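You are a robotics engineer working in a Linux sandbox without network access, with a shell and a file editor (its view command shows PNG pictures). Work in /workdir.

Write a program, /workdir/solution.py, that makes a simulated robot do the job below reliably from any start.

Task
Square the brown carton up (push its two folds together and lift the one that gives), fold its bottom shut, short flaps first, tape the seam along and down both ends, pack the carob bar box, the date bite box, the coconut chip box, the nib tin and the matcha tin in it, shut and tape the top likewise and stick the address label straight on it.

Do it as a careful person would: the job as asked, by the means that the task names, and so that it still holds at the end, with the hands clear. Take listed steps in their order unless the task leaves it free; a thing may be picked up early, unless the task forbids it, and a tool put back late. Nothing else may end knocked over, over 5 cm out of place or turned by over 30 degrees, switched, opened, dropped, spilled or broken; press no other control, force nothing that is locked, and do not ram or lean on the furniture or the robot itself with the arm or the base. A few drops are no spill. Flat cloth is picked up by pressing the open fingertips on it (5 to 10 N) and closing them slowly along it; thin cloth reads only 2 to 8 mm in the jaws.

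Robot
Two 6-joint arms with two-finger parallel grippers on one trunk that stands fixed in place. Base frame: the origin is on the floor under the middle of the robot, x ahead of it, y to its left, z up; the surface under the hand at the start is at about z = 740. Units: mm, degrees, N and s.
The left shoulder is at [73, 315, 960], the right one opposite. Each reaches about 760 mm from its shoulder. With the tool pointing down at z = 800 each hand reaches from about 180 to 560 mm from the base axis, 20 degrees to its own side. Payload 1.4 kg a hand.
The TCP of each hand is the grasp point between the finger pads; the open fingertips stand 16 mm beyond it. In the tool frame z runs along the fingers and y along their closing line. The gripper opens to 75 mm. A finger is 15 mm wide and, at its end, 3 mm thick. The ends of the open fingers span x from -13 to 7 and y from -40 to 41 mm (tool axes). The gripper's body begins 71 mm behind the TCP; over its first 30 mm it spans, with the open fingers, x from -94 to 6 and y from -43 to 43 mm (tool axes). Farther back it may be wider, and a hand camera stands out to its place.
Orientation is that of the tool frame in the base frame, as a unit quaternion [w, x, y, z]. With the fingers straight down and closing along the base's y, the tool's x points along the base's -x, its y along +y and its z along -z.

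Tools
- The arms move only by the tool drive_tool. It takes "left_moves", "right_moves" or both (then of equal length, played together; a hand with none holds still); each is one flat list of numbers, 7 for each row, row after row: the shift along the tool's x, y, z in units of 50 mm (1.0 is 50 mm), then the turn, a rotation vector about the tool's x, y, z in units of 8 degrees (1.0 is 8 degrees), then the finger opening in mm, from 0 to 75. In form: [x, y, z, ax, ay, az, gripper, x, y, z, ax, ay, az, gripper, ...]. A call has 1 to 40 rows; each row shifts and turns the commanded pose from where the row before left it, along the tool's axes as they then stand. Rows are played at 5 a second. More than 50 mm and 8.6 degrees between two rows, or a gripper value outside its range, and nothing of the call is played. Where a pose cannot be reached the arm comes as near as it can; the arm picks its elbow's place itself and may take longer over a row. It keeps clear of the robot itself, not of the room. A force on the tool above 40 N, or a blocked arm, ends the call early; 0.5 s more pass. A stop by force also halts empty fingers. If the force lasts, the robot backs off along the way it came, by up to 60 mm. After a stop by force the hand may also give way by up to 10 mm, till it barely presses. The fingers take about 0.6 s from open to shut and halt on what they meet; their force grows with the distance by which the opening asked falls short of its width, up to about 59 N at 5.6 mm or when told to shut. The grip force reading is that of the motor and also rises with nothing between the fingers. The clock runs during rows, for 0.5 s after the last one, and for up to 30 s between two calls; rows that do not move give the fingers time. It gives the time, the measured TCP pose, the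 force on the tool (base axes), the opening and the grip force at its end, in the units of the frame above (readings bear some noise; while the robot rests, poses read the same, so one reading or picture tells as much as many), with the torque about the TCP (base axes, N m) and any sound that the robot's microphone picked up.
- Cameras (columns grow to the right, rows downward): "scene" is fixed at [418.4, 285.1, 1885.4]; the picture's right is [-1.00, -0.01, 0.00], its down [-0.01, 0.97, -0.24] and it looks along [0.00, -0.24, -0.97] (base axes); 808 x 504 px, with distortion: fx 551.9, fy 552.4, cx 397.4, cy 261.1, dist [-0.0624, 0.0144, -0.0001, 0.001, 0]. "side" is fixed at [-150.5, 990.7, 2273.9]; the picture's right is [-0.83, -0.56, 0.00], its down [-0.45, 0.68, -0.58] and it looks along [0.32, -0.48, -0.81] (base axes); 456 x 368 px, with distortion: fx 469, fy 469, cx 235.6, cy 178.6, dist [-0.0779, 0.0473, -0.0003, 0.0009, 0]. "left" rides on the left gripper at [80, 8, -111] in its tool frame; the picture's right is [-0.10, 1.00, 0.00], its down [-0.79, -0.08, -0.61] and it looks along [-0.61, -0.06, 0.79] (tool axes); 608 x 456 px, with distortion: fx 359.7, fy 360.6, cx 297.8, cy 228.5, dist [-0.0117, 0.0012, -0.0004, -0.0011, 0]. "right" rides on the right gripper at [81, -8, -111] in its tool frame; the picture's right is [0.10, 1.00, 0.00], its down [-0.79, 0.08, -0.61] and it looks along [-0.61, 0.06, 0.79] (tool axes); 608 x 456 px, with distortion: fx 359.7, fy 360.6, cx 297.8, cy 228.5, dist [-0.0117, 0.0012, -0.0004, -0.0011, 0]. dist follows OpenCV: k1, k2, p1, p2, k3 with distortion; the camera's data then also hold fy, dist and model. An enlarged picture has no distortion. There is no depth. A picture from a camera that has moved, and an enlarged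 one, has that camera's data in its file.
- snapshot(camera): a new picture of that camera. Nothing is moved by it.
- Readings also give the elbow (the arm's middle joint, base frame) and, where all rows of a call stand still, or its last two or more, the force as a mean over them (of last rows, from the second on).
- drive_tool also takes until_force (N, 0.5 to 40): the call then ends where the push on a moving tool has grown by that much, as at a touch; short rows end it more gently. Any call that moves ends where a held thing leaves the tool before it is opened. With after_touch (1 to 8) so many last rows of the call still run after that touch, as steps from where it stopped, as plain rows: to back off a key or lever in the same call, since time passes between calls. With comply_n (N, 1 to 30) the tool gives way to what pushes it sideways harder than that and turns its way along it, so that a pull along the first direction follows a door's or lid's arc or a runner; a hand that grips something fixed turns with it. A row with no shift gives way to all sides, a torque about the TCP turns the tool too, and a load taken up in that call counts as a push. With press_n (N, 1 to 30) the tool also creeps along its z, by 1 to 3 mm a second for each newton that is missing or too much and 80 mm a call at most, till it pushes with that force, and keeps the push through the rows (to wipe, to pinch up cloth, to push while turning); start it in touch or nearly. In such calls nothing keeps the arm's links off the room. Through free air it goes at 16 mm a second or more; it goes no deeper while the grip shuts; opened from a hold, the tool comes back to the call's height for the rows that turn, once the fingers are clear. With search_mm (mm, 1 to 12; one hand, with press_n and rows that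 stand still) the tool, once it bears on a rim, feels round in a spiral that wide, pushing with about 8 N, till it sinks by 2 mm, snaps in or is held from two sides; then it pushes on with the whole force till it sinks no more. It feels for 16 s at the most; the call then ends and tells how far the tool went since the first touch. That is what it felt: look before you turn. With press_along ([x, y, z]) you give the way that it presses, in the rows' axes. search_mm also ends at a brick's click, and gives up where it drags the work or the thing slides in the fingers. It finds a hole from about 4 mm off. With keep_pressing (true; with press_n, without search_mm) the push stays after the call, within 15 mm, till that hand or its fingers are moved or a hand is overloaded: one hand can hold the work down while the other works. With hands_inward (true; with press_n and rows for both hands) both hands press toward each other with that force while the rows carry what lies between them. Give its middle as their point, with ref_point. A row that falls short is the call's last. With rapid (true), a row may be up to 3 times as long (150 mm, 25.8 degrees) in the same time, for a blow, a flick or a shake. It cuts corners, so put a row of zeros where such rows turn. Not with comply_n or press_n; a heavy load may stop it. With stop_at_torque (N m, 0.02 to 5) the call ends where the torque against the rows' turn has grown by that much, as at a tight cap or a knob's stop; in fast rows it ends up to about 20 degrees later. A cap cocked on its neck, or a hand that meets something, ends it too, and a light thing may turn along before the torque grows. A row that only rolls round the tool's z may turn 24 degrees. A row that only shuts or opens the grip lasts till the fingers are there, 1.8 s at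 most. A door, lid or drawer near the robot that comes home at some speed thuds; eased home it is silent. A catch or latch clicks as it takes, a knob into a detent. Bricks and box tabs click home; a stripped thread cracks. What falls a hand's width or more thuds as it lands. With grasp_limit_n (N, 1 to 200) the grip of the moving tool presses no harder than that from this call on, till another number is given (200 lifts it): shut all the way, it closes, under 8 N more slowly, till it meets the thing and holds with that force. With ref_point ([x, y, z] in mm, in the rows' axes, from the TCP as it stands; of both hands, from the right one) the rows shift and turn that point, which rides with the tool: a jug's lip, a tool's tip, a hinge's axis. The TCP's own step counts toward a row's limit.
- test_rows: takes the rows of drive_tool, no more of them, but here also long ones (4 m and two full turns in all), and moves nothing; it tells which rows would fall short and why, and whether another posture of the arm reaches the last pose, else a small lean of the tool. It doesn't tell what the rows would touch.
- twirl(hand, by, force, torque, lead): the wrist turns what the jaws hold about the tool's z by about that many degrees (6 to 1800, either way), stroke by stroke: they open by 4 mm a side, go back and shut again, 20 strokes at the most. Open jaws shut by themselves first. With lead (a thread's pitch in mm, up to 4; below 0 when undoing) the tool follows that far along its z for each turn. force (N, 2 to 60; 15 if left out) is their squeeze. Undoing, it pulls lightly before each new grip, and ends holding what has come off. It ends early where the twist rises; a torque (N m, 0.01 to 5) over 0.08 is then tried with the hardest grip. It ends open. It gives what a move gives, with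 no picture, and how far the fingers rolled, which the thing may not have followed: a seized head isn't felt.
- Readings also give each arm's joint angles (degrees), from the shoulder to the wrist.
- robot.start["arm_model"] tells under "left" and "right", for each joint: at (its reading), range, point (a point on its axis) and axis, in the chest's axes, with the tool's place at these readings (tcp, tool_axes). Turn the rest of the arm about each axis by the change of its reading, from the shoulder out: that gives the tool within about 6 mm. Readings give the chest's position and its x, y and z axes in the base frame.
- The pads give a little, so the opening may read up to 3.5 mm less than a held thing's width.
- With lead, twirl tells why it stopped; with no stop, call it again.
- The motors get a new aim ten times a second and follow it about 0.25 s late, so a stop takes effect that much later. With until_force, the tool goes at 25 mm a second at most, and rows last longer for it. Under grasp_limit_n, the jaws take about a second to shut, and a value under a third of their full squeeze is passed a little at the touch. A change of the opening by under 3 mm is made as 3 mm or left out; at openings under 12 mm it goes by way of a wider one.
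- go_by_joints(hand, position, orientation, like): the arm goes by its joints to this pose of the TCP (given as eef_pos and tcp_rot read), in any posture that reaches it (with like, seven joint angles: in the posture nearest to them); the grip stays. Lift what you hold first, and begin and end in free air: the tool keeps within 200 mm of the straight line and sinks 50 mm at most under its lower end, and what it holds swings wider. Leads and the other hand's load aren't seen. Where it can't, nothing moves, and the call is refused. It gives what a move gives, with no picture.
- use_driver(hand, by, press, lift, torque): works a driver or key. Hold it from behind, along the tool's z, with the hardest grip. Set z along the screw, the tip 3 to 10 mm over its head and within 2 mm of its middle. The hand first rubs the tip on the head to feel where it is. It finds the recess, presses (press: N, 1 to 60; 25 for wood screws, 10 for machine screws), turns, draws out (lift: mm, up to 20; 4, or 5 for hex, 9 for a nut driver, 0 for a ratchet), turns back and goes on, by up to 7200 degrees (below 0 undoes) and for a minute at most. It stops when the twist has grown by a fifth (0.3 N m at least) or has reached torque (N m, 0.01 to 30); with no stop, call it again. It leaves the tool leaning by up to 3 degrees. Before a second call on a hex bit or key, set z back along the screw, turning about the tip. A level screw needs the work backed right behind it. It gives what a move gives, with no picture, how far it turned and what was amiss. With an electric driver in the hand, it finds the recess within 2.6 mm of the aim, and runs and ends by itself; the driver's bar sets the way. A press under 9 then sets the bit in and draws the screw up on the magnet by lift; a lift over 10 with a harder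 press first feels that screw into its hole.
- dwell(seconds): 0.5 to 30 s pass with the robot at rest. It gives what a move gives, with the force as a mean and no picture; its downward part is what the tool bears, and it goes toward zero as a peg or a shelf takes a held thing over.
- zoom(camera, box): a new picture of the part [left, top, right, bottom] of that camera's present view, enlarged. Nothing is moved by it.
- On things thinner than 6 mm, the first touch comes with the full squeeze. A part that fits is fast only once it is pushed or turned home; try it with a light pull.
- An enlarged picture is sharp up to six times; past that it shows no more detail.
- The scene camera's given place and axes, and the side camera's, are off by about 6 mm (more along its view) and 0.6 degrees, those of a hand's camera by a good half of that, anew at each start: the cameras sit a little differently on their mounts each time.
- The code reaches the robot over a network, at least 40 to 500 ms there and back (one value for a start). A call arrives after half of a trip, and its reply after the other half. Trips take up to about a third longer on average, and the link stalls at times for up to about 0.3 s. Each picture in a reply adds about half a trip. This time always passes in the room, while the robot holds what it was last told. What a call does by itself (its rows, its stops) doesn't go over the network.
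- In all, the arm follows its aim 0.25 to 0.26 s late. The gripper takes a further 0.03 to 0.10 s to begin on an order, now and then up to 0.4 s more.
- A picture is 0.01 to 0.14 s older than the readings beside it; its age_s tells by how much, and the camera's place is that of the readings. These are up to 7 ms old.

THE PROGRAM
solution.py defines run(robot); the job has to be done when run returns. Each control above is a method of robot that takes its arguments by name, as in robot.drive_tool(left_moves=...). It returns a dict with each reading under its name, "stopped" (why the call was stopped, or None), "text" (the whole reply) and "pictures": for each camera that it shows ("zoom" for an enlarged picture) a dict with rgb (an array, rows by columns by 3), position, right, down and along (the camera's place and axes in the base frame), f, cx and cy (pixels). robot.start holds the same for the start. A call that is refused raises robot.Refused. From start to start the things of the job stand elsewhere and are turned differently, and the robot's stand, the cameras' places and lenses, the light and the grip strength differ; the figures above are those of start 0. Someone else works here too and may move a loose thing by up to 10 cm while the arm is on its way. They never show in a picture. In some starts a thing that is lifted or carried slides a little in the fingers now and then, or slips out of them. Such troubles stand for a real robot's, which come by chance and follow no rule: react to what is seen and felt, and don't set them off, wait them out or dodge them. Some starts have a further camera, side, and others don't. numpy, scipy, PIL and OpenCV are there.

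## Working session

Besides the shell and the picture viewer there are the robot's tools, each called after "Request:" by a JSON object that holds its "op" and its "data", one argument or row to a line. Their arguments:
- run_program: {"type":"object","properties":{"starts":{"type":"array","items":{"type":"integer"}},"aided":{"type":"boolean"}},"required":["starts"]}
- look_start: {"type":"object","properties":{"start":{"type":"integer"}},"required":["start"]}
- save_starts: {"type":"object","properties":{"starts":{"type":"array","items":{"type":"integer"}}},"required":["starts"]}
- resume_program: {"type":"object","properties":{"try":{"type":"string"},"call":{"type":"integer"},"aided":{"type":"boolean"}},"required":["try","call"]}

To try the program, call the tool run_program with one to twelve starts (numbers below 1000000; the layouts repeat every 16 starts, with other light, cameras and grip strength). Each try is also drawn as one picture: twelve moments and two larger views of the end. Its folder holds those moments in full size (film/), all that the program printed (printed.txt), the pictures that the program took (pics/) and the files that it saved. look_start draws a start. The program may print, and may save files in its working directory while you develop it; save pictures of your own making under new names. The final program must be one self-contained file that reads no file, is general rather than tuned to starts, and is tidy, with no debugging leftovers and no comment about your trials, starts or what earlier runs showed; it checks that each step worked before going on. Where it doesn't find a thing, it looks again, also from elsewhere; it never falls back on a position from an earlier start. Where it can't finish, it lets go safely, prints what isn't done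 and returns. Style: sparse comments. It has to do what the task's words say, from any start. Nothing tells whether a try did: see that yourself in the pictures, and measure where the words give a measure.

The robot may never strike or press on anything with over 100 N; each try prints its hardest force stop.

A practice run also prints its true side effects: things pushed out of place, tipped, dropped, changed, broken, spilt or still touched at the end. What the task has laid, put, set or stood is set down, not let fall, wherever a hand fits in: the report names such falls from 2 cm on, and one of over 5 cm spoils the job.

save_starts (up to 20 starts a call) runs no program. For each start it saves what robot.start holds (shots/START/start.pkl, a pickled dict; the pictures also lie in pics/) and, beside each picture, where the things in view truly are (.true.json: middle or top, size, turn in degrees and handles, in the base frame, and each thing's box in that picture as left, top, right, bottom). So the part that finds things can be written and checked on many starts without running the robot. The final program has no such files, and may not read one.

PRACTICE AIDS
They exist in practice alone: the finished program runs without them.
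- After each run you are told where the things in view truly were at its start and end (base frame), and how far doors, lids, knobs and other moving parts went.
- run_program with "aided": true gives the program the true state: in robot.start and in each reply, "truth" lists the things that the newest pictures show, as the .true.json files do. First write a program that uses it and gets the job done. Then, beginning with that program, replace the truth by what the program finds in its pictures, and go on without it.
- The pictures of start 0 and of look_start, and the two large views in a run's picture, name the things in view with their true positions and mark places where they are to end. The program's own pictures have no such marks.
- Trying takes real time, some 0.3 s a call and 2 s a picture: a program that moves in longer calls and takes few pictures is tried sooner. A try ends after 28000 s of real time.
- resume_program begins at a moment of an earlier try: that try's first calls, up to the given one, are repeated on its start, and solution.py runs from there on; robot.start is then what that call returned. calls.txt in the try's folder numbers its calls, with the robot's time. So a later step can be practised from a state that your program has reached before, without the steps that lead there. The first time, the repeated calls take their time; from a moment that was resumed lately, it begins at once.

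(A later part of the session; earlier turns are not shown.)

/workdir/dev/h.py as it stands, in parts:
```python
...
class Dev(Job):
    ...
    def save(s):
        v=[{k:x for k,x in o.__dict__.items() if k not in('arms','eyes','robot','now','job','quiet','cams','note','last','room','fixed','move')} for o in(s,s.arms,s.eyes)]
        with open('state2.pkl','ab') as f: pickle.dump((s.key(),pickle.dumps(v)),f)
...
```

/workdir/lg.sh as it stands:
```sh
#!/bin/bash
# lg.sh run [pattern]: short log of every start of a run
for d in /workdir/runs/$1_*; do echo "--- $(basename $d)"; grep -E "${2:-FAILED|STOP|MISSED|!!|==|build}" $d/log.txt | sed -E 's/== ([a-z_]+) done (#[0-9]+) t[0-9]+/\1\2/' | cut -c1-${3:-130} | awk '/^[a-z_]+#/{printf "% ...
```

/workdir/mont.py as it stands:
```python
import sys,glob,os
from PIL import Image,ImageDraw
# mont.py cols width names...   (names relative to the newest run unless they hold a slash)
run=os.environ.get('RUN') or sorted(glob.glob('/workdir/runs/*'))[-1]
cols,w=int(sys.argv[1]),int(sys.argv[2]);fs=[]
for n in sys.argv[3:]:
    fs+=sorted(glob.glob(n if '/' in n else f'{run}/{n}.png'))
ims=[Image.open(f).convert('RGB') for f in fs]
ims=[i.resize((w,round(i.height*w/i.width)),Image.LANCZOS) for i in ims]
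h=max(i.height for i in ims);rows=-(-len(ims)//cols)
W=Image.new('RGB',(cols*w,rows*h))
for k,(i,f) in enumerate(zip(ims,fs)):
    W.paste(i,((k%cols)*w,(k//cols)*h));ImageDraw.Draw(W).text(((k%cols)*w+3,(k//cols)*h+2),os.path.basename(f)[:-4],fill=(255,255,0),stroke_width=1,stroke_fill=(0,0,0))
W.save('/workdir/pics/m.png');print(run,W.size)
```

Request:
{"op": "run_program", "data": {
  "starts": [0,1,2,3,4,5],
  "aided": true
}}

```text
start 0: the program ran to its end; ended at 1277 s after 637 calls; force stops 0; side effects: none; picture: runs/119_start0/film.png
truly, at the start (base frame, mm): carob bar box middle [330.0, 310.0, 764.0], turned -88.0 degrees; brown carton inside top [448.0, 59.0, 818.0], turned -115.0 degrees; date bite box middle [410.0, 313.0, 766.0], turned -88.0 degrees; coconut chip box middle [485.0, 315.0, 766.0], turned -88.0 degrees; nib tin middle [555.0, 363.0, 767.0], turned -88.0 degrees; matcha tin middle [558.0, 273.0, 767.0], turned -88.0 degrees; address label middle [726.0, -340.0, 815.0], turned -100.0 degrees; brown carton back bottom flap middle [345.0, -59.0, 751.0], turned to 0.0 degrees (shut 90.0, open 0.0); brown carton back wall middle [426.0, -96.0, 751.0], turned to 178.0 degrees (shut 90.0, open 0.0); brown carton front bottom flap middle [408.0, 77.0, 742.0], turned to 0.0 degrees (shut 90.0, open 0.0); brown carton left bottom flap middle [427.0, 107.0, 748.0], turned to 0.0 degrees (shut 90.0, open 0.0); brown carton back top flap middle [506.0, -134.0, 751.0], turned to 0.0 degrees (shut 90.0, open 0.0); brown carton left wall middle [504.0, 72.0, 748.0], turned to 2.0 degrees (shut 90.0, open 0.0); brown carton front top flap middle [569.0, 2.0, 742.0], turned to 0.0 degrees (shut 90.0, open 0.0); brown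 carton left top flap middle [581.0, 36.0, 748.0], turned to 0.0 degrees (shut 90.0, open 0.0); snack board middle [440.0, 314.0, 744.0], turned -88.0 degrees
truly, at the end (base frame, mm): brown carton middle [384.0, -105.0, 792.0], turned 149.0 degrees; carob bar box middle [458.0, -20.0, 763.0], turned 146.0 degrees; brown carton inside top [424.0, -40.0, 748.0], turned 149.0 degrees; coconut chip box middle [409.0, -86.0, 800.0], turned 145.0 degrees; nib tin middle [478.0, -37.0, 798.0], turned -127.0 degrees; matcha tin middle [426.0, -4.0, 798.0], turned -116.0 degrees; address label middle [726.0, -340.0, 815.0], turned -100.0 degrees; red tape gun middle [454.0, -384.0, 777.0], turned 53.0 degrees; tape gun board middle [450.0, -347.0, 744.0], turned -104.0 degrees; snack board middle [440.0, 314.0, 744.0], turned -88.0 degrees; brown carton front top flap middle [404.0, -73.0, 843.0], turned to 90.2 degrees (shut 90.0, open 0.0)
truly, parts that move: brown carton back bottom flap turns from 90 (shut) to 0 (open) degrees: 0 at the start, -36.1 to 90.3 on the way, 90 at the end; brown carton back wall turns from 90 (shut) to 0 (open) degrees: 178 at the start, 45 to 178 on the way, 92.5 at the end; brown carton front bottom flap turns from 90 (shut) to 0 (open) degrees: 0 at the start, 0 to 90.3 on the way, 90 at the end; brown carton left bottom flap turns from 90 (shut) to 0 (open) degrees: 0 at the start, 0 to 110.7 on the way, 89.7 at the end; brown carton back top flap turns from 90 (shut) to 0 (open) degrees: 0 at the start, -4.5 to 90.3 on the way, 90.3 at the end; brown carton left wall turns from 90 (shut) to 0 (open) degrees: 2 at the start, 2 to 135 on the way, 87.5 at the end; brown carton front top flap turns from 90 (shut) to 0 (open) degrees: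 0 at the start, -0.4 to 90.3 on the way, 90.2 at the end; brown carton left top flap turns from 90 (shut) to 0 (open) degrees: 0 at the start, -3.7 to 104.3 on the way, 90 at the end
#635 FAILED END the tape gun would not go back ['gun_back']

start 1: the program ran to its end; ended at 916 s after 388 calls; force stops 1, the hardest at 42 N; side effects: parcel front bottom is still touched; parcel back bottom is still touched; picture: runs/119_start1/film.png
truly, at the start (base frame, mm): brown carton middle [408.0, 44.0, 742.0], turned -111.0 degrees; carob bar box middle [272.0, 303.0, 764.0], turned -91.0 degrees; brown carton inside top [366.0, 60.0, 818.0], turned -111.0 degrees; date bite box middle [352.0, 302.0, 766.0], turned -91.0 degrees; coconut chip box middle [427.0, 301.0, 766.0], turned -91.0 degrees; nib tin middle [499.0, 344.0, 767.0], turned -91.0 degrees; matcha tin middle [498.0, 254.0, 767.0], turned -91.0 degrees; address label middle [671.0, -341.0, 815.0], turned -76.0 degrees; brown carton back bottom flap middle [271.0, -64.0, 751.0], turned to 0.0 degrees (shut 90.0, open 0.0); brown carton back wall middle [354.0, -96.0, 751.0], turned to 178.0 degrees (shut 90.0, open 0.0); brown carton front bottom flap middle [325.0, 76.0, 742.0], turned to 0.0 degrees (shut 90.0, open 0.0); brown carton left bottom flap middle [342.0, 107.0, 748.0], turned to 0.0 degrees (shut 90.0, open 0.0); brown carton back top flap middle [437.0, -128.0, 751.0], turned to 0.0 degrees (shut 90.0, open 0.0); brown carton left wall middle [421.0, 77.0, 748.0], turned to 2.0 degrees (shut 90.0, open 0.0); brown carton front top flap middle [491.0, 12.0, 742.0], turned to 0.0 degrees (shut 90.0, open 0.0); brown carton left top flap middle [500.0, 46.0,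 748.0], turned to 0.0 degrees (shut 90.0, open 0.0)
truly, at the end (base frame, mm): brown carton middle [378.0, -111.0, 864.0], turned -53.0 degrees; carob bar box middle [272.0, 303.0, 764.0], turned -91.0 degrees; brown carton inside top [439.0, -66.0, 909.0], turned -53.0 degrees; date bite box middle [352.0, 302.0, 766.0], turned -91.0 degrees; coconut chip box middle [427.0, 301.0, 766.0], turned -91.0 degrees; nib tin middle [499.0, 344.0, 767.0], turned -91.0 degrees; matcha tin middle [498.0, 254.0, 767.0], turned -91.0 degrees; address label middle [671.0, -341.0, 815.0], turned -76.0 degrees; brown carton front bottom flap middle [404.0, -92.0, 932.0], turned to 63.0 degrees (shut 90.0, open 0.0); brown carton left bottom flap middle [395.0, -8.0, 912.0], turned to 89.6 degrees (shut 90.0, open 0.0); brown carton back bottom flap middle [471.0, -43.0, 917.0], turned to 89.1 degrees (shut 90.0, open 0.0); brown carton right bottom flap middle [484.0, -125.0, 912.0], turned to 89.6 degrees (shut 90.0, open 0.0); brown carton left wall middle [373.0, 24.0, 865.0], turned to 89.4 degrees (shut 90.0, open 0.0); brown carton back wall middle [502.0, -20.0, 866.0], turned to 90.6 degrees (shut 90.0, open 0.0); brown carton right wall middle [508.0, -155.0, 865.0], turned to 89.4 degrees (shut 90.0, open 0.0); brown carton front top flap middle [388.0, -104.0, 776.0], turned to 16.3 degrees (shut 90.0, open 0.0)
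truly, parts that move: brown carton back bottom flap turns from 90 (shut) to 0 (open) degrees: 0 at the start, -35.2 to 90.3 on the way, 89.1 at the end; brown carton back wall turns from 90 (shut) to 0 (open) degrees: 178 at the start, 45 to 178 on the way, 90.6 at the end; brown carton front bottom flap turns from 90 (shut) to 0 (open) degrees: 0 at the start, 0 to 90.3 on the way, 63 at the end; brown carton left bottom flap turns from 90 (shut) to 0 (open) degrees: 0 at the start, 0 to 109 on the way, 89.6 at the end; brown carton back top flap turns from 90 (shut) to 0 (open) degrees: 0 at the start, -19.8 to 8.3 on the way, -8.6 at the end; brown carton left wall turns from 90 (shut) to 0 (open) degrees: 2 at the start, 2 to 135 on the way, 89.4 at the end; brown carton front top flap turns from 90 (shut) to 0 (open) degrees: 0 at the start, -0.7 to 19.9 on the way, 16.3 at the end; brown carton left top flap turns from 90 (shut) to 0 (open) degrees: 0 at the start, 0 to 1.8 on the way, 0.5 at the end
#386 FAILED END stopped in row 7 (right hand): the force on the tool passed its limit at 42 N (the readings are from after the stop); the commanded pose is now the measured one ['turn_over', 'move', 'move']

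start 2: the program ran to its end; ended at 1204 s after 520 calls; force stops 0; side effects: none; picture: runs/119_start2/film.png
truly, at the start (base frame, mm): brown carton middle [495.0, 58.0, 742.0], turned -95.0 degrees; carob bar box middle [374.0, 361.0, 764.0], turned -92.0 degrees; brown carton inside top [450.0, 61.0, 818.0], turned -95.0 degrees; date bite box middle [454.0, 359.0, 766.0], turned -92.0 degrees; coconut chip box middle [529.0, 357.0, 766.0], turned -92.0 degrees; nib tin middle [602.0, 400.0, 767.0], turned -92.0 degrees; matcha tin middle [600.0, 310.0, 767.0], turned -92.0 degrees; address label middle [763.0, -272.0, 815.0], turned -81.0 degrees; brown carton back bottom flap middle [394.0, -85.0, 751.0], turned to 0.0 degrees (shut 90.0, open 0.0); brown carton front bottom flap middle [406.0, 65.0, 742.0], turned to 0.0 degrees (shut 90.0, open 0.0); brown carton right bottom flap middle [395.0, -120.0, 744.0], turned to -0.0 degrees (shut 90.0, open 0.0); brown carton left bottom flap middle [413.0, 99.0, 748.0], turned to 0.0 degrees (shut 90.0, open 0.0); brown carton back wall middle [483.0, -92.0, 751.0], turned to 178.0 degrees (shut 90.0, open 0.0); brown carton left wall middle [498.0, 93.0, 748.0], turned to 2.0 degrees (shut 90.0, open 0.0); brown carton back top flap middle [571.0, -99.0, 751.0], turned to 0.0 degrees (shut 90.0, open 0.0); brown carton front top flap middle [583.0, 50.0, 742.0], turned to 0.0 degrees (shut 90.0, open 0.0)
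truly, at the end (base frame, mm): brown carton middle [402.0, -99.0, 792.0], turned 149.0 degrees; carob bar box middle [478.0, -16.0, 762.0], turned 149.0 degrees; brown carton inside top [442.0, -33.0, 748.0], turned 149.0 degrees; date bite box middle [439.0, -79.0, 764.0], turned 149.0 degrees; coconut chip box middle [434.0, -82.0, 800.0], turned 148.0 degrees; nib tin middle [499.0, -30.0, 799.0], turned -128.0 degrees; matcha tin middle [438.0, 13.0, 795.0], turned -124.0 degrees; address label middle [763.0, -272.0, 815.0], turned -81.0 degrees; brown carton front top flap middle [416.0, -75.0, 869.0], turned to 46.2 degrees (shut 90.0, open 0.0); red tape gun middle [523.0, -384.0, 777.0], turned 51.0 degrees; tape gun board middle [516.0, -342.0, 744.0], turned -112.0 degrees; brown carton left top flap middle [503.0, -71.0, 841.0], turned to 87.9 degrees (shut 90.0, open 0.0); brown carton right top flap middle [378.0, 7.0, 840.0], turned to 88.2 degrees (shut 90.0, open 0.0); snack board middle [484.0, 358.0, 744.0], turned -92.0 degrees; brown carton front bottom flap middle [422.0, -66.0, 742.0], turned to 90.0 degrees (shut 90.0, open 0.0); brown carton left wall middle [536.0, -90.0, 792.0], turned to 88.5 degrees (shut 90.0, open 0.0)
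truly, parts that move: brown carton back bottom flap turns from 90 (shut) to 0 (open) degrees: 0 at the start, -37.7 to 90.3 on the way, 90 at the end; brown carton front bottom flap turns from 90 (shut) to 0 (open) degrees: 0 at the start, 0 to 90.3 on the way, 90 at the end; brown carton right bottom flap turns from 90 (shut) to 0 (open) degrees: -0 at the start, -0.9 to 111.8 on the way, 89.7 at the end; brown carton left bottom flap turns from 90 (shut) to 0 (open) degrees: 0 at the start, 0 to 110.9 on the way, 89.7 at the end; brown carton back wall turns from 90 (shut) to 0 (open) degrees: 178 at the start, 45 to 178 on the way, 91.5 at the end; brown carton left wall turns from 90 (shut) to 0 (open) degrees: 2 at the start, 2 to 135 on the way, 88.5 at the end; brown carton back top flap turns from 90 (shut) to 0 (open) degrees: 0 at the start, -8.1 to 90.3 on the way, 52.6 at the end; brown carton front top flap turns from 90 (shut) to 0 (open) degrees: 0 at the start, 0 to 90.3 on the way, 46.2 at the end
#518 FAILED END the flaps would not stay folded ['fold_flaps']

start 3: the program ran to its end; ended at 436 s after 198 calls; force stops 0; side effects: none; picture: runs/119_start3/film.png
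truly, at the start (base frame, mm): brown carton middle [519.0, 74.0, 742.0], turned -88.0 degrees; carob bar box middle [370.0, 363.0, 764.0], turned -97.0 degrees; brown carton inside top [474.0, 72.0, 818.0], turned -88.0 degrees; date bite box middle [449.0, 353.0, 766.0], turned -97.0 degrees; coconut chip box middle [523.0, 344.0, 766.0], turned -97.0 degrees; nib tin middle [601.0, 379.0, 767.0], turned -97.0 degrees; matcha tin middle [589.0, 290.0, 767.0], turned -97.0 degrees; address label middle [762.0, -243.0, 815.0], turned -104.0 degrees; brown carton back bottom flap middle [435.0, -79.0, 751.0], turned to 0.0 degrees (shut 90.0, open 0.0); brown carton front bottom flap middle [430.0, 71.0, 742.0], turned to 0.0 degrees (shut 90.0, open 0.0); brown carton left bottom flap middle [433.0, 106.0, 748.0], turned to 0.0 degrees (shut 90.0, open 0.0); brown carton right bottom flap middle [441.0, -114.0, 744.0], turned to -0.0 degrees (shut 90.0, open 0.0); brown carton back wall middle [524.0, -76.0, 751.0], turned to 178.0 degrees (shut 90.0, open 0.0); brown carton left wall middle [518.0, 109.0, 748.0], turned to 2.0 degrees (shut 90.0, open 0.0); brown carton back top flap middle [613.0, -73.0, 751.0], turned to 0.0 degrees (shut 90.0, open 0.0); brown carton front top flap middle [608.0, 77.0, 742.0], turned to 0.0 degrees (shut 90.0, open 0.0)
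truly, at the end (base frame, mm): brown carton middle [407.0, -97.0, 866.0], turned -30.0 degrees; carob bar box middle [370.0, 363.0, 764.0], turned -97.0 degrees; brown carton inside top [445.0, -31.0, 911.0], turned -30.0 degrees; date bite box middle [449.0, 353.0, 766.0], turned -97.0 degrees; coconut chip box middle [523.0, 344.0, 766.0], turned -97.0 degrees; nib tin middle [601.0, 379.0, 767.0], turned -97.0 degrees; matcha tin middle [589.0, 290.0, 767.0], turned -97.0 degrees; address label middle [762.0, -243.0, 815.0], turned -104.0 degrees; red tape gun middle [514.0, -318.0, 777.0], turned 13.0 degrees; tape gun board middle [515.0, -312.0, 744.0], turned -87.0 degrees; brown carton front bottom flap middle [420.0, -74.0, 944.0], turned to 44.8 degrees (shut 90.0, open 0.0); snack board middle [479.0, 349.0, 744.0], turned -97.0 degrees; brown carton front top flap middle [407.0, -96.0, 778.0], turned to 2.0 degrees (shut 90.0, open 0.0); brown carton right bottom flap middle [510.0, -68.0, 915.0], turned to 87.7 degrees (shut 90.0, open 0.0)
truly, parts that move: brown carton back bottom flap turns from 90 (shut) to 0 (open) degrees: 0 at the start, -34.8 to 90.3 on the way, 52.3 at the end; brown carton front bottom flap turns from 90 (shut) to 0 (open) degrees: 0 at the start, -0.9 to 90.3 on the way, 44.8 at the end; brown carton left bottom flap turns from 90 (shut) to 0 (open) degrees: 0 at the start, 0 to 109.2 on the way, 87.1 at the end; brown carton right bottom flap turns from 90 (shut) to 0 (open) degrees: -0 at the start, -0 to 110.2 on the way, 87.7 at the end; brown carton back wall turns from 90 (shut) to 0 (open) degrees: 178 at the start, 45 to 178 on the way, 90.8 at the end; brown carton left wall turns from 90 (shut) to 0 (open) degrees: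 2 at the start, 2 to 135 on the way, 89.2 at the end; brown carton back top flap turns from 90 (shut) to 0 (open) degrees: 0 at the start, -4.9 to 1.5 on the way, -4.9 at the end; brown carton front top flap turns from 90 (shut) to 0 (open) degrees: 0 at the start, 0 to 2 on the way, 2 at the end
#196 FAILED END the flaps would not stay folded ['fold_flaps']

start 4: the program ran to its end; ended at 566 s after 219 calls; force stops 0; side effects: none; picture: runs/119_start4/film.png
truly, at the start (base frame, mm): brown carton middle [421.0, -58.0, 742.0], turned -78.0 degrees; carob bar box middle [328.0, 232.0, 764.0], turned -95.0 degrees; brown carton inside top [377.0, -67.0, 818.0], turned -78.0 degrees; date bite box middle [408.0, 225.0, 766.0], turned -95.0 degrees; coconut chip box middle [482.0, 218.0, 766.0], turned -95.0 degrees; nib tin middle [558.0, 256.0, 767.0], turned -95.0 degrees; matcha tin middle [550.0, 167.0, 767.0], turned -95.0 degrees; address label middle [706.0, -408.0, 815.0], turned -86.0 degrees; brown carton front bottom flap middle [334.0, -76.0, 742.0], turned to 0.0 degrees (shut 90.0, open 0.0); brown carton left bottom flap middle [330.0, -40.0, 748.0], turned to 0.0 degrees (shut 90.0, open 0.0); brown carton left wall middle [414.0, -23.0, 748.0], turned to 2.0 degrees (shut 90.0, open 0.0); brown carton back bottom flap middle [364.0, -222.0, 751.0], turned to 0.0 degrees (shut 90.0, open 0.0); brown carton back wall middle [451.0, -205.0, 751.0], turned to 178.0 degrees (shut 90.0, open 0.0); brown carton left top flap middle [497.0, -6.0, 748.0], turned to 0.0 degrees (shut 90.0, open 0.0); brown carton front top flap middle [508.0, -40.0, 742.0], turned to 0.0 degrees (shut 90.0, open 0.0); brown carton back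 top flap middle [538.0, -187.0, 751.0], turned to 0.0 degrees (shut 90.0, open 0.0)
truly, at the end (base frame, mm): brown carton middle [414.0, -35.0, 866.0], turned -11.0 degrees; carob bar box middle [328.0, 232.0, 764.0], turned -95.0 degrees; brown carton inside top [429.0, 40.0, 911.0], turned -11.0 degrees; date bite box middle [408.0, 225.0, 766.0], turned -95.0 degrees; coconut chip box middle [482.0, 218.0, 766.0], turned -95.0 degrees; nib tin middle [558.0, 256.0, 767.0], turned -95.0 degrees; matcha tin middle [550.0, 167.0, 767.0], turned -95.0 degrees; address label middle [706.0, -408.0, 815.0], turned -86.0 degrees; red tape gun middle [466.0, -505.0, 777.0], turned -1.0 degrees; tape gun board middle [468.0, -499.0, 744.0], turned -101.0 degrees; snack board middle [438.0, 222.0, 744.0], turned -95.0 degrees; brown carton back bottom flap middle [444.0, 84.0, 940.0], turned to 52.8 degrees (shut 90.0, open 0.0); brown carton back wall middle [450.0, 114.0, 866.0], turned to 92.3 degrees (shut 90.0, open 0.0); brown carton left bottom flap middle [359.0, 52.0, 915.0], turned to 87.9 degrees (shut 90.0, open 0.0); brown carton left wall middle [322.0, 61.0, 866.0], turned to 87.7 degrees (shut 90.0, open 0.0); brown carton back top flap middle [449.0, 113.0, 778.0], turned to 1.7 degrees (shut 90.0, open 0.0)
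truly, parts that move: brown carton front bottom flap turns from 90 (shut) to 0 (open) degrees: 0 at the start, 0 to 51.2 on the way, 26.1 at the end; brown carton left bottom flap turns from 90 (shut) to 0 (open) degrees: 0 at the start, 0 to 115 on the way, 87.9 at the end; brown carton left wall turns from 90 (shut) to 0 (open) degrees: 2 at the start, 2 to 135 on the way, 87.7 at the end; brown carton back bottom flap turns from 90 (shut) to 0 (open) degrees: 0 at the start, -35.5 to 90.3 on the way, 52.8 at the end; brown carton back wall turns from 90 (shut) to 0 (open) degrees: 178 at the start, 45 to 178 on the way, 92.3 at the end; brown carton left top flap turns from 90 (shut) to 0 (open) degrees: 0 at the start, -0.1 to 2.5 on the way, 1.3 at the end; brown carton front top flap turns from 90 (shut) to 0 (open) degrees: 0 at the start, 0 to 2.2 on the way, 1.8 at the end; brown carton back top flap turns from 90 (shut) to 0 (open) degrees: 0 at the start, -13 to 5 on the way, 1.7 at the end
#217 FAILED END the carton was not found ['fold_flaps', 'see_box', 'box', 'seek']

start 5: the program ran to its end; ended at 945 s after 401 calls; force stops 0; side effects: none; picture: runs/119_start5/film.png
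truly, at the start (base frame, mm): brown carton middle [338.0, 24.0, 742.0], turned -76.0 degrees; carob bar box middle [219.0, 287.0, 764.0], turned -87.0 degrees; brown carton inside top [295.0, 13.0, 818.0], turned -76.0 degrees; date bite box middle [298.0, 291.0, 766.0], turned -87.0 degrees; coconut chip box middle [373.0, 296.0, 766.0], turned -87.0 degrees; nib tin middle [443.0, 345.0, 767.0], turned -87.0 degrees; matcha tin middle [448.0, 255.0, 767.0], turned -87.0 degrees; address label middle [627.0, -322.0, 815.0], turned -104.0 degrees; brown carton left bottom flap middle [247.0, 37.0, 748.0], turned to 0.0 degrees (shut 90.0, open 0.0); brown carton front bottom flap middle [252.0, 2.0, 742.0], turned to 0.0 degrees (shut 90.0, open 0.0); brown carton left wall middle [330.0, 58.0, 748.0], turned to 2.0 degrees (shut 90.0, open 0.0); brown carton back bottom flap middle [290.0, -143.0, 751.0], turned to 0.0 degrees (shut 90.0, open 0.0); brown carton back wall middle [376.0, -121.0, 751.0], turned to 178.0 degrees (shut 90.0, open 0.0); snack board middle [328.0, 293.0, 744.0], turned -87.0 degrees; brown carton left top flap middle [412.0, 79.0, 748.0], turned to 0.0 degrees (shut 90.0, open 0.0); brown carton front top flap middle [424.0, 46.0, 742.0], turned to 0.0 degrees (shut 90.0, open 0.0)
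truly, at the end (base frame, mm): brown carton middle [311.0, -20.0, 792.0], turned 102.0 degrees; carob bar box middle [219.0, 287.0, 764.0], turned -87.0 degrees; brown carton inside top [386.0, -4.0, 748.0], turned 102.0 degrees; date bite box middle [298.0, 291.0, 766.0], turned -87.0 degrees; coconut chip box middle [373.0, 296.0, 766.0], turned -87.0 degrees; nib tin middle [443.0, 345.0, 767.0], turned -87.0 degrees; matcha tin middle [448.0, 255.0, 767.0], turned -87.0 degrees; address label middle [627.0, -322.0, 815.0], turned -104.0 degrees; red tape gun middle [365.0, -376.0, 777.0], turned 43.0 degrees; snack board middle [328.0, 293.0, 744.0], turned -87.0 degrees; brown carton right top flap middle [363.0, 105.0, 877.0], turned to 1.3 degrees (shut 90.0, open 0.0); tape gun board middle [366.0, -351.0, 744.0], turned -94.0 degrees; brown carton right wall middle [363.0, 106.0, 792.0], turned to 89.7 degrees (shut 90.0, open 0.0); brown carton left top flap middle [410.0, -112.0, 877.0], turned to 1.2 degrees (shut 90.0, open 0.0); brown carton front top flap middle [312.0, -20.0, 881.0], turned to 1.4 degrees (shut 90.0, open 0.0); brown carton left wall middle [410.0, -113.0, 792.0], turned to 89.7 degrees (shut 90.0, open 0.0)
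truly, parts that move: brown carton left bottom flap turns from 90 (shut) to 0 (open) degrees: 0 at the start, 0 to 108.8 on the way, 89.9 at the end; brown carton front bottom flap turns from 90 (shut) to 0 (open) degrees: 0 at the start, 0 to 90.3 on the way, 90.2 at the end; brown carton left wall turns from 90 (shut) to 0 (open) degrees: 2 at the start, 2 to 135 on the way, 89.7 at the end; brown carton back bottom flap turns from 90 (shut) to 0 (open) degrees: 0 at the start, -34.8 to 90.3 on the way, 90.2 at the end; brown carton back wall turns from 90 (shut) to 0 (open) degrees: 178 at the start, 45 to 178 on the way, 90.3 at the end; brown carton left top flap turns from 90 (shut) to 0 (open) degrees: 0 at the start, 0 to 2.3 on the way, 1.2 at the end; brown carton front top flap turns from 90 (shut) to 0 (open) degrees: 0 at the start, 0 to 1.8 on the way, 1.4 at the end; brown carton right bottom flap turns from 90 (shut) to 0 (open) degrees: -0 at the start, -0 to 109.9 on the way, 89.9 at the end
#399 FAILED END the carob bar box could not be packed ['pack']
```

```bash
cd /workdir; ./lg.sh 119 | cut -c1-220
```

```text
--- 119_start0
#30 build left 10 5,8,4,11,6,7,9,8,9,8 0,-1,0,-3,0,1,2,9,-1,0,-1,0,5,-5,0,0,0,0
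#53 build right 10 11,6,7,5,24,16,9,15,5,8 0,0,1,-1,-2,-1,14,7,1,1,-2,0,0,2,0,0,0,0
survey#70 square#104 
#111 !! reach right 2 425,-6,1040 47,42,35,86,102,-55
stand#116 
#116 !! reach right -2 401,-149,1036 18,23,64,90,63,-82
#131 !! reach right -1 395,-118,1039 23,23,62,89,64,-77
fold_flaps#199 tape#288 turn_over#310 pack#440 fold_flaps#522 tape#595 
#600 FAILED grasp_gun the tape gun is not where it was
#610 FAILED grasp_gun the tape gun is not where it was
#620 FAILED grasp_gun the tape gun is not where it was
#630 FAILED grasp_gun the tape gun is not where it was
#635 FAILED END the tape gun would not go back ['gun_back']
--- 119_start1
#30 build left 10 9,10,10,8,8,6,21,13,11,9 0,0,1,2,1,5,15,9,0,0,-2,0,1,-1,-5,0,0,0
#53 build right 10 14,7,7,6,8,7,9,7,12,8 0,-1,1,-2,-3,0,-5,5,-1,0,-2,0,-5,-1,6,0,0,0
survey#70 
#108 FAILED raise_fold the fold did not rise
square#150 
#157 !! reach right 2 425,-6,1040 47,42,35,86,102,-55
stand#162 
#173 !! reach right -6 423,-158,1036 16,29,55,94,63,-86
#188 !! reach right -5 416,-127,1039 21,29,53,93,63,-81
#255 MISSED carton scene 437,-13,63 2 -8,58,85,94 0.70 err -30,-62,1 true l88 b52 f4 l85 r89
fold_flaps#300 
#349 FAILED run_tape the roller did not get over the near edge
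#367 MISSED shut carton scene 464,-4,53 39 0.62
tape#368 
#368 !! reach left -14 474,67,966 14,68,15,102,30,-51
#384 STOP stopped in row 7 (right hand): the force on the tool passed its limit at 42 N (the readings are from after the stop); th
#386 FAILED END stopped in row 7 (right hand): the force on the tool passed its limit at 42 N (the readings are from after the sto
--- 119_start2
#30 build left 10 14,22,19,17,12,12,13,15,7,17 1,0,1,1,3,1,6,0,-3,-1,-2,0,1,-6,0,0,0,0
#53 build right 10 9,8,7,9,16,12,5,12,10,5 0,-1,1,-1,0,2,-3,0,3,1,-1,0,5,1,5,0,0,0
survey#70 square#104 
#111 !! reach right 2 425,-6,1040 47,42,35,86,102,-55
stand#116 
#116 !! reach right -2 406,-140,1036 19,24,62,90,63,-80
#131 !! reach right -1 400,-108,1039 24,25,59,89,64,-75
fold_flaps#196 tape#284 turn_over#306 
#385 MISSED below left 543,349,96 0.15 err -53,-49,-5
#385 FAILED carry the nib tin is not where it was
#386 !! reach left 1 570,393,941 -10,56,30,74,90,0
#392 MISSED nib tin scene 558,409,102 0.12 err 44,13,-78
pack#436 
#518 FAILED END the flaps would not stay folded ['fold_flaps']
--- 119_start3
#29 build left 10 17,13,10,8,11,9,6,17,9,14 0,0,0,0,0,-2,-4,2,0,-1,-1,0,-1,-2,-1,0,0,0
#52 build right 10 8,15,7,17,16,6,9,10,16,7 0,0,0,1,0,1,-3,5,-3,1,-2,0,0,1,0,0,0,0
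survey#69 square#103 
#110 !! reach right 2 425,-6,1040 47,42,35,86,102,-55
stand#115 
#115 !! reach right -2 402,-148,1036 18,23,64,90,63,-82
#130 !! reach right -1 396,-117,1039 23,24,62,89,64,-76
#196 FAILED END the flaps would not stay folded ['fold_flaps']
--- 119_start4
#29 build left 6 16,14,15,21,14,13 0,0,1,6,1,-3,27,-11,-5,-3,-2,0,-3,0,21,1,0,0
#52 build right 10 8,5,5,14,7,8,7,6,17,7 0,-1,1,1,-2,2,24,-9,0,0,-2,0,3,1,2,0,0,0
survey#69 
#81 FAILED raise_fold the fold did not rise
square#110 stand#122 
#122 !! reach right -2 401,-179,1036 14,20,67,90,63,-86
#137 !! reach right -1 395,-147,1039 19,21,66,89,63,-80
#203 FAILED fold_long go_by_joints was refused: it found no way there; nothing moved
#211 MISSED carton scene 423,-42,79 -2 35,100,9,5 0.60 err -14,-38,26 true l88 b53 f26 l88 r90 -7,-16,-99
#212 MISSED carton scene 464,30,78 -2 56,27,-9,24 0.72 err 21,-5,1 true l88 b53 f26 l88 -
#213 MISSED carton side 471,14,71 6 56,30,92,59 0.70 err 28,-20,-6 true l88 b53 f26 l88 -
#217 MISSED carton hand 451,10,104 0 51,47,84,90 0.61 err 8,-25,27 true l88 b53 f26 l88 -
#217 FAILED END the carton was not found ['fold_flaps', 'see_box', 'box', 'seek']
--- 119_start5
#29 build left 7 9,5,7,6,9,8,6 -1,0,1,3,1,0,11,-18,-4,-1,-2,0,-7,-2,7,0,0,0
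#52 build right 10 8,8,10,9,6,14,7,7,14,7 1,0,1,0,1,-1,12,-7,2,1,-1,0,2,3,3,0,0,0
survey#69 square#103 
#110 !! reach right 2 425,-6,1040 47,42,35,86,102,-55
stand#115 
#115 !! reach right -2 402,-155,1036 17,23,64,90,63,-84
#130 !! reach right -1 395,-124,1039 22,23,62,89,63,-78
fold_flaps#195 tape#282 turn_over#304 
#330 FAILED carry a pose was out of reach
#351 FAILED carry a pose was out of reach
#365 FAILED carry a pose was out of reach
#379 FAILED carry a pose was out of reach
#393 FAILED carry a pose was out of reach
#399 FAILED END the carob bar box could not be packed ['pack']
```

```bash
cd /workdir; for s in 2 3; do echo start $s; grep "saw carton" runs/119_start$s/log.txt | tail -3; done; echo; grep -E "below|tape gun" runs/119_start0/log.txt | tail -22 | cut -c1-100 | head -12; echo; sed -n '/^#300/,$p' runs/119_start1/log.txt | grep -v "^#.* fold " | cut -c1-110 | head -40
```

```text
start 2
#458 saw carton scene 383,-24,15 2 -1,4,64,62 0.92 err 1,-1,-1 true l89 b0 f1 l58 r61
#482 saw carton scene 437,-29,59 2 30,1,80,85 0.81 err 1,0,-1 true l88 b29 f1 l82 r87
#518 saw carton scene 438,-30,59 2 55,47,-7,93 0.83 err 1,-1,0 true l88 b53 f46 l88 r88
start 3
#135 saw carton scene 377,-4,11 -1 2,3,59,59 0.87 err 2,-1,0 true l90 b2 f0 l57 r57
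#159 saw carton scene 443,-23,59 0 30,0,74,91 0.82 err 2,0,0 true l89 b29 f-1 l83 r86
#196 saw carton scene 441,-29,59 1 53,47,-11,94 0.83 err 2,-1,0 true l89 b52 f45 l87 r88

#374 saw below left 506,323,182 0.83 err 7,4,0
#377 saw below left 506,326,182 0.85 err 0,3,0
#398 saw below left 583,367,97 0.82 err 14,0,0
#401 saw below left 583,367,97 0.82 err 0,0,0
#421 saw below left 586,275,87 0.81 err 14,-2,0
#424 saw below left 583,274,87 0.80 err -3,-1,0
#523 saw tape gun scene 471,-377,52 0.84 err -2,1,0
#527 saw below right 472,-377,53 0.73 err 1,0,1
#594 saw tape gun scene 467,-376,52 0.84 err -2,1,-1
#596 saw tape gun scene 467,-376,52 0.84 err -2,1,-1
#600 saw below right 483,-358,52 0.70 err 16,18,0
#600 FAILED grasp_gun the tape gun is not where it was

#300 saw carton scene 443,-31,61 -1 56,47,87,94 0.83 err 1,-1,0 true l88 b53 f46 l88 r89
== fold_flaps done #300 t716
#301 saw tape gun scene 388,-323,13 0.86 err -1,2,-1
#305 saw below right 405,-321,13 0.70 err 17,2,0
#307 handle 22
#317 saw tape gun scene 391,-343,48 0.85 err -3,1,-2
#318 saw tape gun scene 391,-343,48 0.85 err -3,1,-2
#322 saw below right 396,-345,51 0.72 err 5,-2,2
#324 handle 22
#334 shut -1,57,-1
#336 roll -150,-10,10 0,0 -> -141,-16 22 
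#337 roll -145,-45,10 0,0 -> -144,-47 22 
#338 roll -136,-62,10 0,0 -> -137,-64 22 
#339 roll -122,-62,10 3,0 -> -121,-60 22 
#340 roll -121,-62,10 8,0 -> -117,-59 22 
#341 roll -124,-44,10 8,0 -> -117,-43 22 
#342 roll -120,-28,10 8,0 -> -116,-29 22 rip
#343 roll -119,-12,10 8,0 -> -116,-12 22 rip rip
#344 roll -120,-4,10 2,0 -> -119,-1 22 rip rip
#345 roll -118,2,10 2,0 -> -120,4 22 rip rip
#346 roll -112,8,10 2,0 -> -118,10 22 rip rip
#347 roll -112,14,10 2,0 -> -119,10 22 rip rip
#348 roll -112,20,10 2,0 -> -117,16 22 rip rip
#349 roll -112,26,10 2,0 -> -112,22 22 rip rip
#349 FAILED run_tape the roller did not get over the near edge
#366 saw tape gun scene 386,-341,50 0.85 err -3,1,0
#367 MISSED shut carton scene 464,-4,53 39 0.62
#368 saw shut carton scene 407,-67,43 100 0.76
== tape done #368 t875
#368 !! reach left -14 474,67,966 14,68,15,102,30,-51
#384 STOP stopped in row 7 (right hand): the force on the tool passed its limit at 42 N (the readings are from
#386 FAILED END stopped in row 7 (right hand): the force on the tool passed its limit at 42 N (the readings ar
```

```bash
cd /workdir; for s in 0 2 5; do echo start $s; grep -E "roll|shut " runs/119_start$s/log.txt | grep -v saw| sed -E 's/#[0-9]+ roll //; s/ [-0-9]+,[-0-9]+ -> />/; s/ 22( rip)*//; s/,-?[0-9]+>/>/' | tr '\n' ' ' | sed 's/#/\n#/g'; echo; done; RUN=runs/119_start1 python mont.py 3 420 'runs/119_start1/film/0[89]*' 'runs/119_start1/film/1*' 'runs/119_start1/pics/39*zoom.png'; ls runs/119_start1/pics | tail -12
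```

```text
start 0

#233 shut 0,56,4 -150,-10>-140,-18  -145,-45>-144,-48  -136,-62>-135,-63  -122,-62>-123,-60  -123,-62>-120,-60  -126,-44>-120,-43  -123,-28>-119,-26 -122,-12>-119,-12 -123,-4>-123,1 -121,2>-123,5 -115,8>-122,11 -115,14>-121,17 -115,20>-117,22 -115,26>-103,27 -101,29>-90,32 -82,12>-76,25 -61,25>-69,25 -27,25>-26,24 -5,24>-12,23 20,23>20,22 45,22>49,21 75,21>79,19 103,19>103,20 110,18>110,19 116,18>126,4 124,-8>124,-10 127,-14>121,-10 124,-34>121,-26 124,-54>121,-50 125,-54>122,-52  125,-54>122,-54  125,-54>124,-51 snap 121,75>119,61 snap 
#539 shut 1,57,3 -150,-10>-143,-14  -145,-45>-143,-46  -136,-62>-133,-60  -122,-62>-125,-63  -125,-62>-121,-63 -128,-44>-122,-44 -125,-28>-121,-24 snap rip -124,-12>-121,-11 snap rip -125,-4>-125,-3 snap rip -123,2>-125,-2 snap rip -117,8>-124,8 snap rip -117,14>-123,14 snap rip -117,20>-119,20 snap rip -117,26>-112,26 snap rip -103,28>-91,26 snap rip -83,12>-77,24 snap rip rip -63,24>-71,24 snap rip rip rip -29,24>-28,23 snap rip rip rip rip -5,23>-13,22 snap rip rip rip rip rip 20,22>20,21 snap rip rip rip rip rip rip rip 45,21>51,20 snap rip rip rip rip rip rip rip rip 75,20>78,19 snap rip rip rip rip rip rip rip rip rip rip 101,19>101,19 snap rip rip rip rip rip rip rip rip rip rip rip 108,17>106,19 snap rip rip rip rip rip rip rip rip rip rip rip 114,17>112,20 snap rip rip rip rip rip rip rip rip rip rip rip 120,17>127,0 snap rip rip rip rip rip rip rip rip rip rip rip 125,-9>124,-13 snap rip rip rip rip rip rip rip rip rip rip rip 127,-15>121,-14 snap rip rip rip rip rip rip rip rip rip rip rip rip 124,-35>121,-27 snap rip rip rip rip rip rip rip rip rip rip rip rip 124,-55>121,-49 snap rip rip rip rip rip rip rip rip rip rip rip rip rip snap rip 125,-55>121,-53  125,-55>121,-54 125,-55>122,-50 snap 121,75>117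,63 snap 
start 2

#230 shut 0,57,1 -150,-10>-142,-18  -145,-45>-142,-50  -136,-62>-137,-62  -122,-62>-123,-59  -123,-62>-119,-58  -126,-44>-119,-42  -122,-28>-119,-27 -122,-12>-118,-11 -122,-4>-122,1 -120,2>-122,4 -114,8>-121,13 -114,14>-115,20 -114,20>-102,27 -100,29>-88,32 -80,12>-72,24 -60,24>-68,24 -26,24>-23,24 -5,24>-12,23 20,23>21,22 45,22>50,22 75,22>79,21 104,21>104,20 111,18>110,21 117,18>127,4 125,-8>124,-10 127,-14>121,-10 124,-34>120,-24 123,-54>120,-48 124,-54>122,-49  124,-54>121,-52  124,-54>123,-49 snap 120,75>119,64 snap 
start 5

#229 shut 0,57,-2 -150,-10>-142,-19  -145,-45>-143,-48  -136,-62>-132,-62  -122,-62>-127,-59  -127,-62>-124,-58  -130,-44>-124,-44  -127,-28>-124,-30 -127,-12>-124,-11 -128,-4>-128,-2 -126,2>-127,4 -120,8>-119,18 -120,14>-118,20 -106,22>-96,25 -88,12>-80,21 -66,21>-72,20 -32,20>-33,20 -5,20>-11,20 20,20>20,20 45,20>49,19 75,19>78,19 98,19>98,19 105,17>106,20 111,17>121,-2 119,-9>118,-10 121,-15>116,-10 119,-35>115,-27 118,-55>115,-51 119,-55>116,-52  119,-55>115,-54  119,-55>118,-50 snap 115,75>114,62 snap 
runs/119_start1 (1260, 524)
368_right.json
368_right.png
414_zoom.json
414_zoom.png
415_zoom.json
415_zoom.png
416_zoom.json
416_zoom.png
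436_scene.json
436_scene.png
437_zoom.json
437_zoom.png
```

View /workdir/pics/m.png

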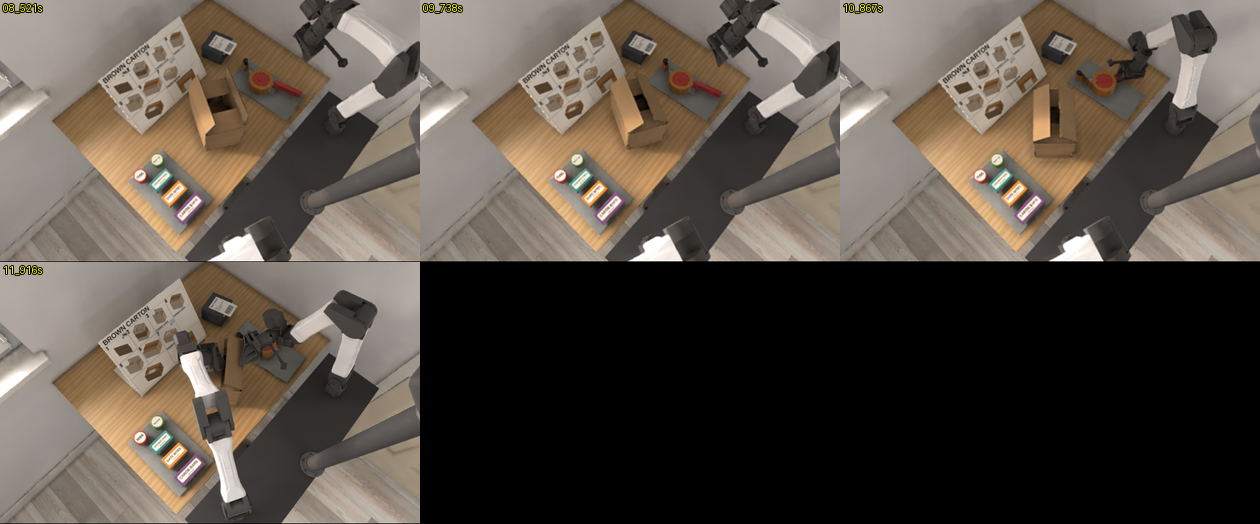

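```bash
cd /workdir; ls runs/119_start0/pics | grep png | tail -14 | tr '\n' ' '; python - <<'E'
from PIL import Image
im=Image.open('runs/119_start0/film.png');print(im.size);im.crop((0,600,1280,1000)).save('pics/f.png')
E
python mont.py 2 640 runs/119_start0/end.png $(ls runs/119_start0/pics/*right.png | tail -1)
```

```text
575_zoom.png 579_right.png 648_zoom.png 649_zoom.png 650_zoom.png 654_right.png 661_zoom.png 665_right.png 671_zoom.png 675_right.png 681_zoom.png 685_right.png 691_scene.png 692_zoom.png (1280, 1000)
/workdir/runs/119_start5 (1280, 480)
```

View /workdir/pics/m.png

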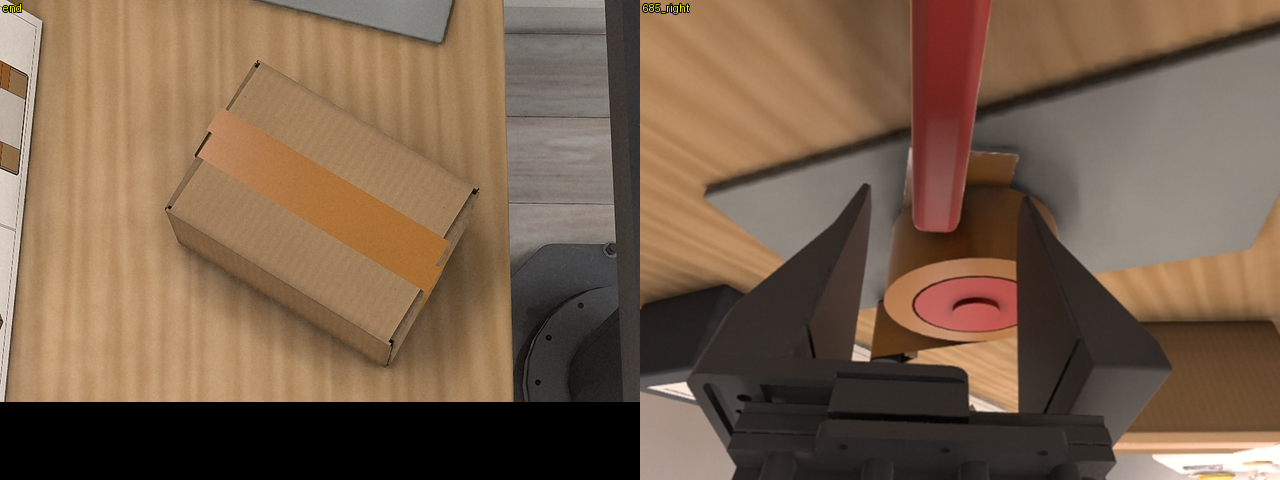

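```bash
cd /workdir; grep places runs/119_start*/log.txt | cut -c10-; sed -n '/^#16[0-9]/,/^#211/p' runs/119_start4/log.txt | cut -c1-150 | tail -16; echo; sed -n '/^#31[6-9]/,/^#331/p' runs/119_start5/log.txt | cut -c1-260; sed -n '/^#37[0-9]/,/^#40[0-9]/p' runs/119_start2/log.txt | cut -c1-100 | head -12
```

```text
start0/log.txt:#70 places 388,-8,13 445,-20,60 211,480,1020 264,-418,1020
start1/log.txt:#70 places 388,-8,13 442,-20,60 140,521,1020 290,-349,1020
start2/log.txt:#70 places 388,-8,13 445,-20,60 211,480,1020 290,-349,1020
start3/log.txt:#69 places 388,-8,13 445,-20,60 211,480,1020 264,-418,1020
start4/log.txt:#69 places 388,-29,13 445,-20,60 264,418,1020 264,-418,1020
start5/log.txt:#69 places 388,-8,13 436,-20,60 290,349,1020 264,-418,1020
#183 fold 90 77 13,5
#184 fold 90 78 15,5
#185 fold 90 79 17,6
#186 fold 90 81 18,6
#193 fold 14 1 4,1
#194 fold 15 4 6,2
#195 fold 18 6 8,3
#196 fold 20 9 10,3
#197 fold 23 15 11,2
#198 fold 29 24 11,3
#199 ## right hand out of reach, approached as far as the arm can: row 1 (row 1: the arm would meet the other arm; short by 4.0 mm and 0.0 degrees)
#202 ## left hand out of reach, approached as far as the arm can: row 3 (row 3: the arm would meet the other arm; short by 6.0 mm and 1.0 degrees)
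#203 FAILED fold_long go_by_joints was refused: it found no way there; nothing moved
#204 ## left hand out of reach, approached as far as the arm can: row 1 (row 1: the arm would meet the other arm; short by 30.0 mm and 5.0 degrees)
#206 ## right hand out of reach, approached as far as the arm can: row 1 (row 1: the arm would meet the other arm; short by 32.0 mm and 4.0 degrees)
#211 MISSED carton scene 423,-42,79 -2 35,100,9,5 0.60 err -14,-38,26 true l88 b53 f26 l88 r90 -7,-16,-99

#316 saw carob bar box scene 218,275,5 0.89 err -3,-5,2
#318 ## left hand out of reach, approached as far as the arm can: row 5 (row 5: the arm would meet the robot's body; short by 3.0 mm and 0.0 degrees)
#320 ## left hand out of reach, approached as far as the arm can: row 1 (row 1: the arm would meet the robot's body; short by 6.0 mm and 1.0 degrees)
#324 saw below left 218,273,4 0.83 err 0,-2,-1
#325 ## left hand out of reach, approached as far as the arm can: row 1 (row 1: the arm would meet the robot's body; short by 8.0 mm and 1.0 degrees)
#327 ## left hand out of reach, approached as far as the arm can: row 1 (row 1: the arm would meet the robot's body; short by 9.0 mm and 1.0 degrees)
#329 ## left hand out of reach, approached as far as the arm can: row 1 (row 1: the arm would meet the robot's body; short by 8.0 mm and 1.0 degrees)
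#330 FAILED carry a pose was out of reach
#336 saw carton scene 390,-10,13 0 4,1,3,2 0.86 err 1,1,1 true l90 b1 f1 l1 r1
#337 saw carob bar box scene 218,275,5 0.89 err -3,-5,2
#339 ## left hand out of reach, approached as far as the arm can: row 5 (row 5: the arm would meet the robot's body; short by 5.0 mm and 0.0 degrees)
#341 ## left hand out of reach, approached as far as the arm can: row 1 (row 1: the arm would meet the robot's body; short by 5.0 mm and 1.0 degrees)
#345 saw below left 218,273,4 0.82 err 0,-2,-1
#346 ## left hand out of reach, approached as far as the arm can: row 1 (row 1: the arm would meet the robot's body; short by 7.0 mm and 1.0 degrees)
#348 ## left hand out of reach, approached as far as the arm can: row 1 (row 1: the arm would meet the robot's body; short by 9.0 mm and 1.0 degrees)
#350 ## left hand out of reach, approached as far as the arm can: row 1 (row 1: the arm would meet the robot's body; short by 9.0 mm and 1.0 degrees)
#351 FAILED carry a pose was out of reach
#357 saw carton scene 390,-10,13 -1 4,1,3,2 0.85 err 2,1,1 true l90 b1 f1 l1 r1
#358 saw carob bar box scene 218,275,5 0.89 err -3,-5,2
#360 ## left hand out of reach, approached as far as the arm can: row 5 (row 5: the arm would meet the robot's body; short by 5.0 mm and 0.0 degrees)
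#362 ## left hand out of reach, approached as far as the arm can: row 1 (row 1: the arm would meet the robot's body; short by 5.0 mm and 1.0 degrees)
#364 ## left hand out of reach, approached as far as the arm can: row 1 (row 1: the arm would meet the robot's body; short by 3.0 mm and 0.0 degrees)
#365 FAILED carry a pose was out of reach
#371 saw carton scene 390,-9,13 0 4,1,3,1 0.85 err 2,2,1 true l90 b1 f1 l1 r1
#372 saw carob bar box scene 218,275,5 0.89 err -3,-5,2
#374 ## left hand out of reach, approached as far as the arm can: row 5 (row 5: the arm would meet the robot's body; short by 5.0 mm and 0.0 degrees)
#376 ## left hand out of reach, approached as far as the arm can: row 1 (row 1: the arm would meet the robot's body; short by 5.0 mm and 0.0 degrees)
#378 ## left hand out of reach, approached as far as the arm can: row 1 (row 1: the arm would meet the robot's body; short by 3.0 mm and 0.0 degrees)
#379 FAILED carry a pose was out of reach
#385 saw carton scene 390,-10,13 -1 4,1,3,2 0.85 err 2,1,1 true l90 b1 f1 l1 r1
#386 saw carob bar box scene 218,275,5 0.89 err -3,-5,2
#388 ## left hand out of reach, approached as far as the arm can: row 5 (row 5: the arm would meet the robot's body; short by 5.0 mm and 0.0 degrees)
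#390 ## left hand out of reach, approached as far as the arm can: row 1 (row 1: the arm would meet the robot's body; short by 5.0 mm and 0.0 degrees)
#392 ## left hand out of reach, approached as far as the arm can: row 1 (row 1: the arm would meet the robot's body; short by 5.0 mm and 0.0 degrees)
#393 FAILED carry a pose was out of reach
#399 saw carton scene 390,-10,13 -1 4,1,3,2 0.85 err 1,1,1 true l90 b1 f1 l1 r1
#399 FAILED END the carob bar box could not be packed ['pack']
#376 stow -33,-30,63 44
#381 saw nib tin scene 596,398,100 0.81 err -2,-5,-78
#385 MISSED below left 543,349,96 0.15 err -53,-49,-5
#385 FAILED carry the nib tin is not where it was
#386 !! reach left 1 570,393,941 -10,56,30,74,90,0
#391 saw carton scene 383,-13,13 1 1,6,1,3 0.90 err 1,-1,-1 true l89 b1 f1 l1 -
#392 MISSED nib tin scene 558,409,102 0.12 err 44,13,-78
#393 saw nib tin scene 513,392,101 0.81 err -1,-4,-79
#397 saw below left 519,390,101 0.82 err 6,-2,0
#400 nib tin 52
```

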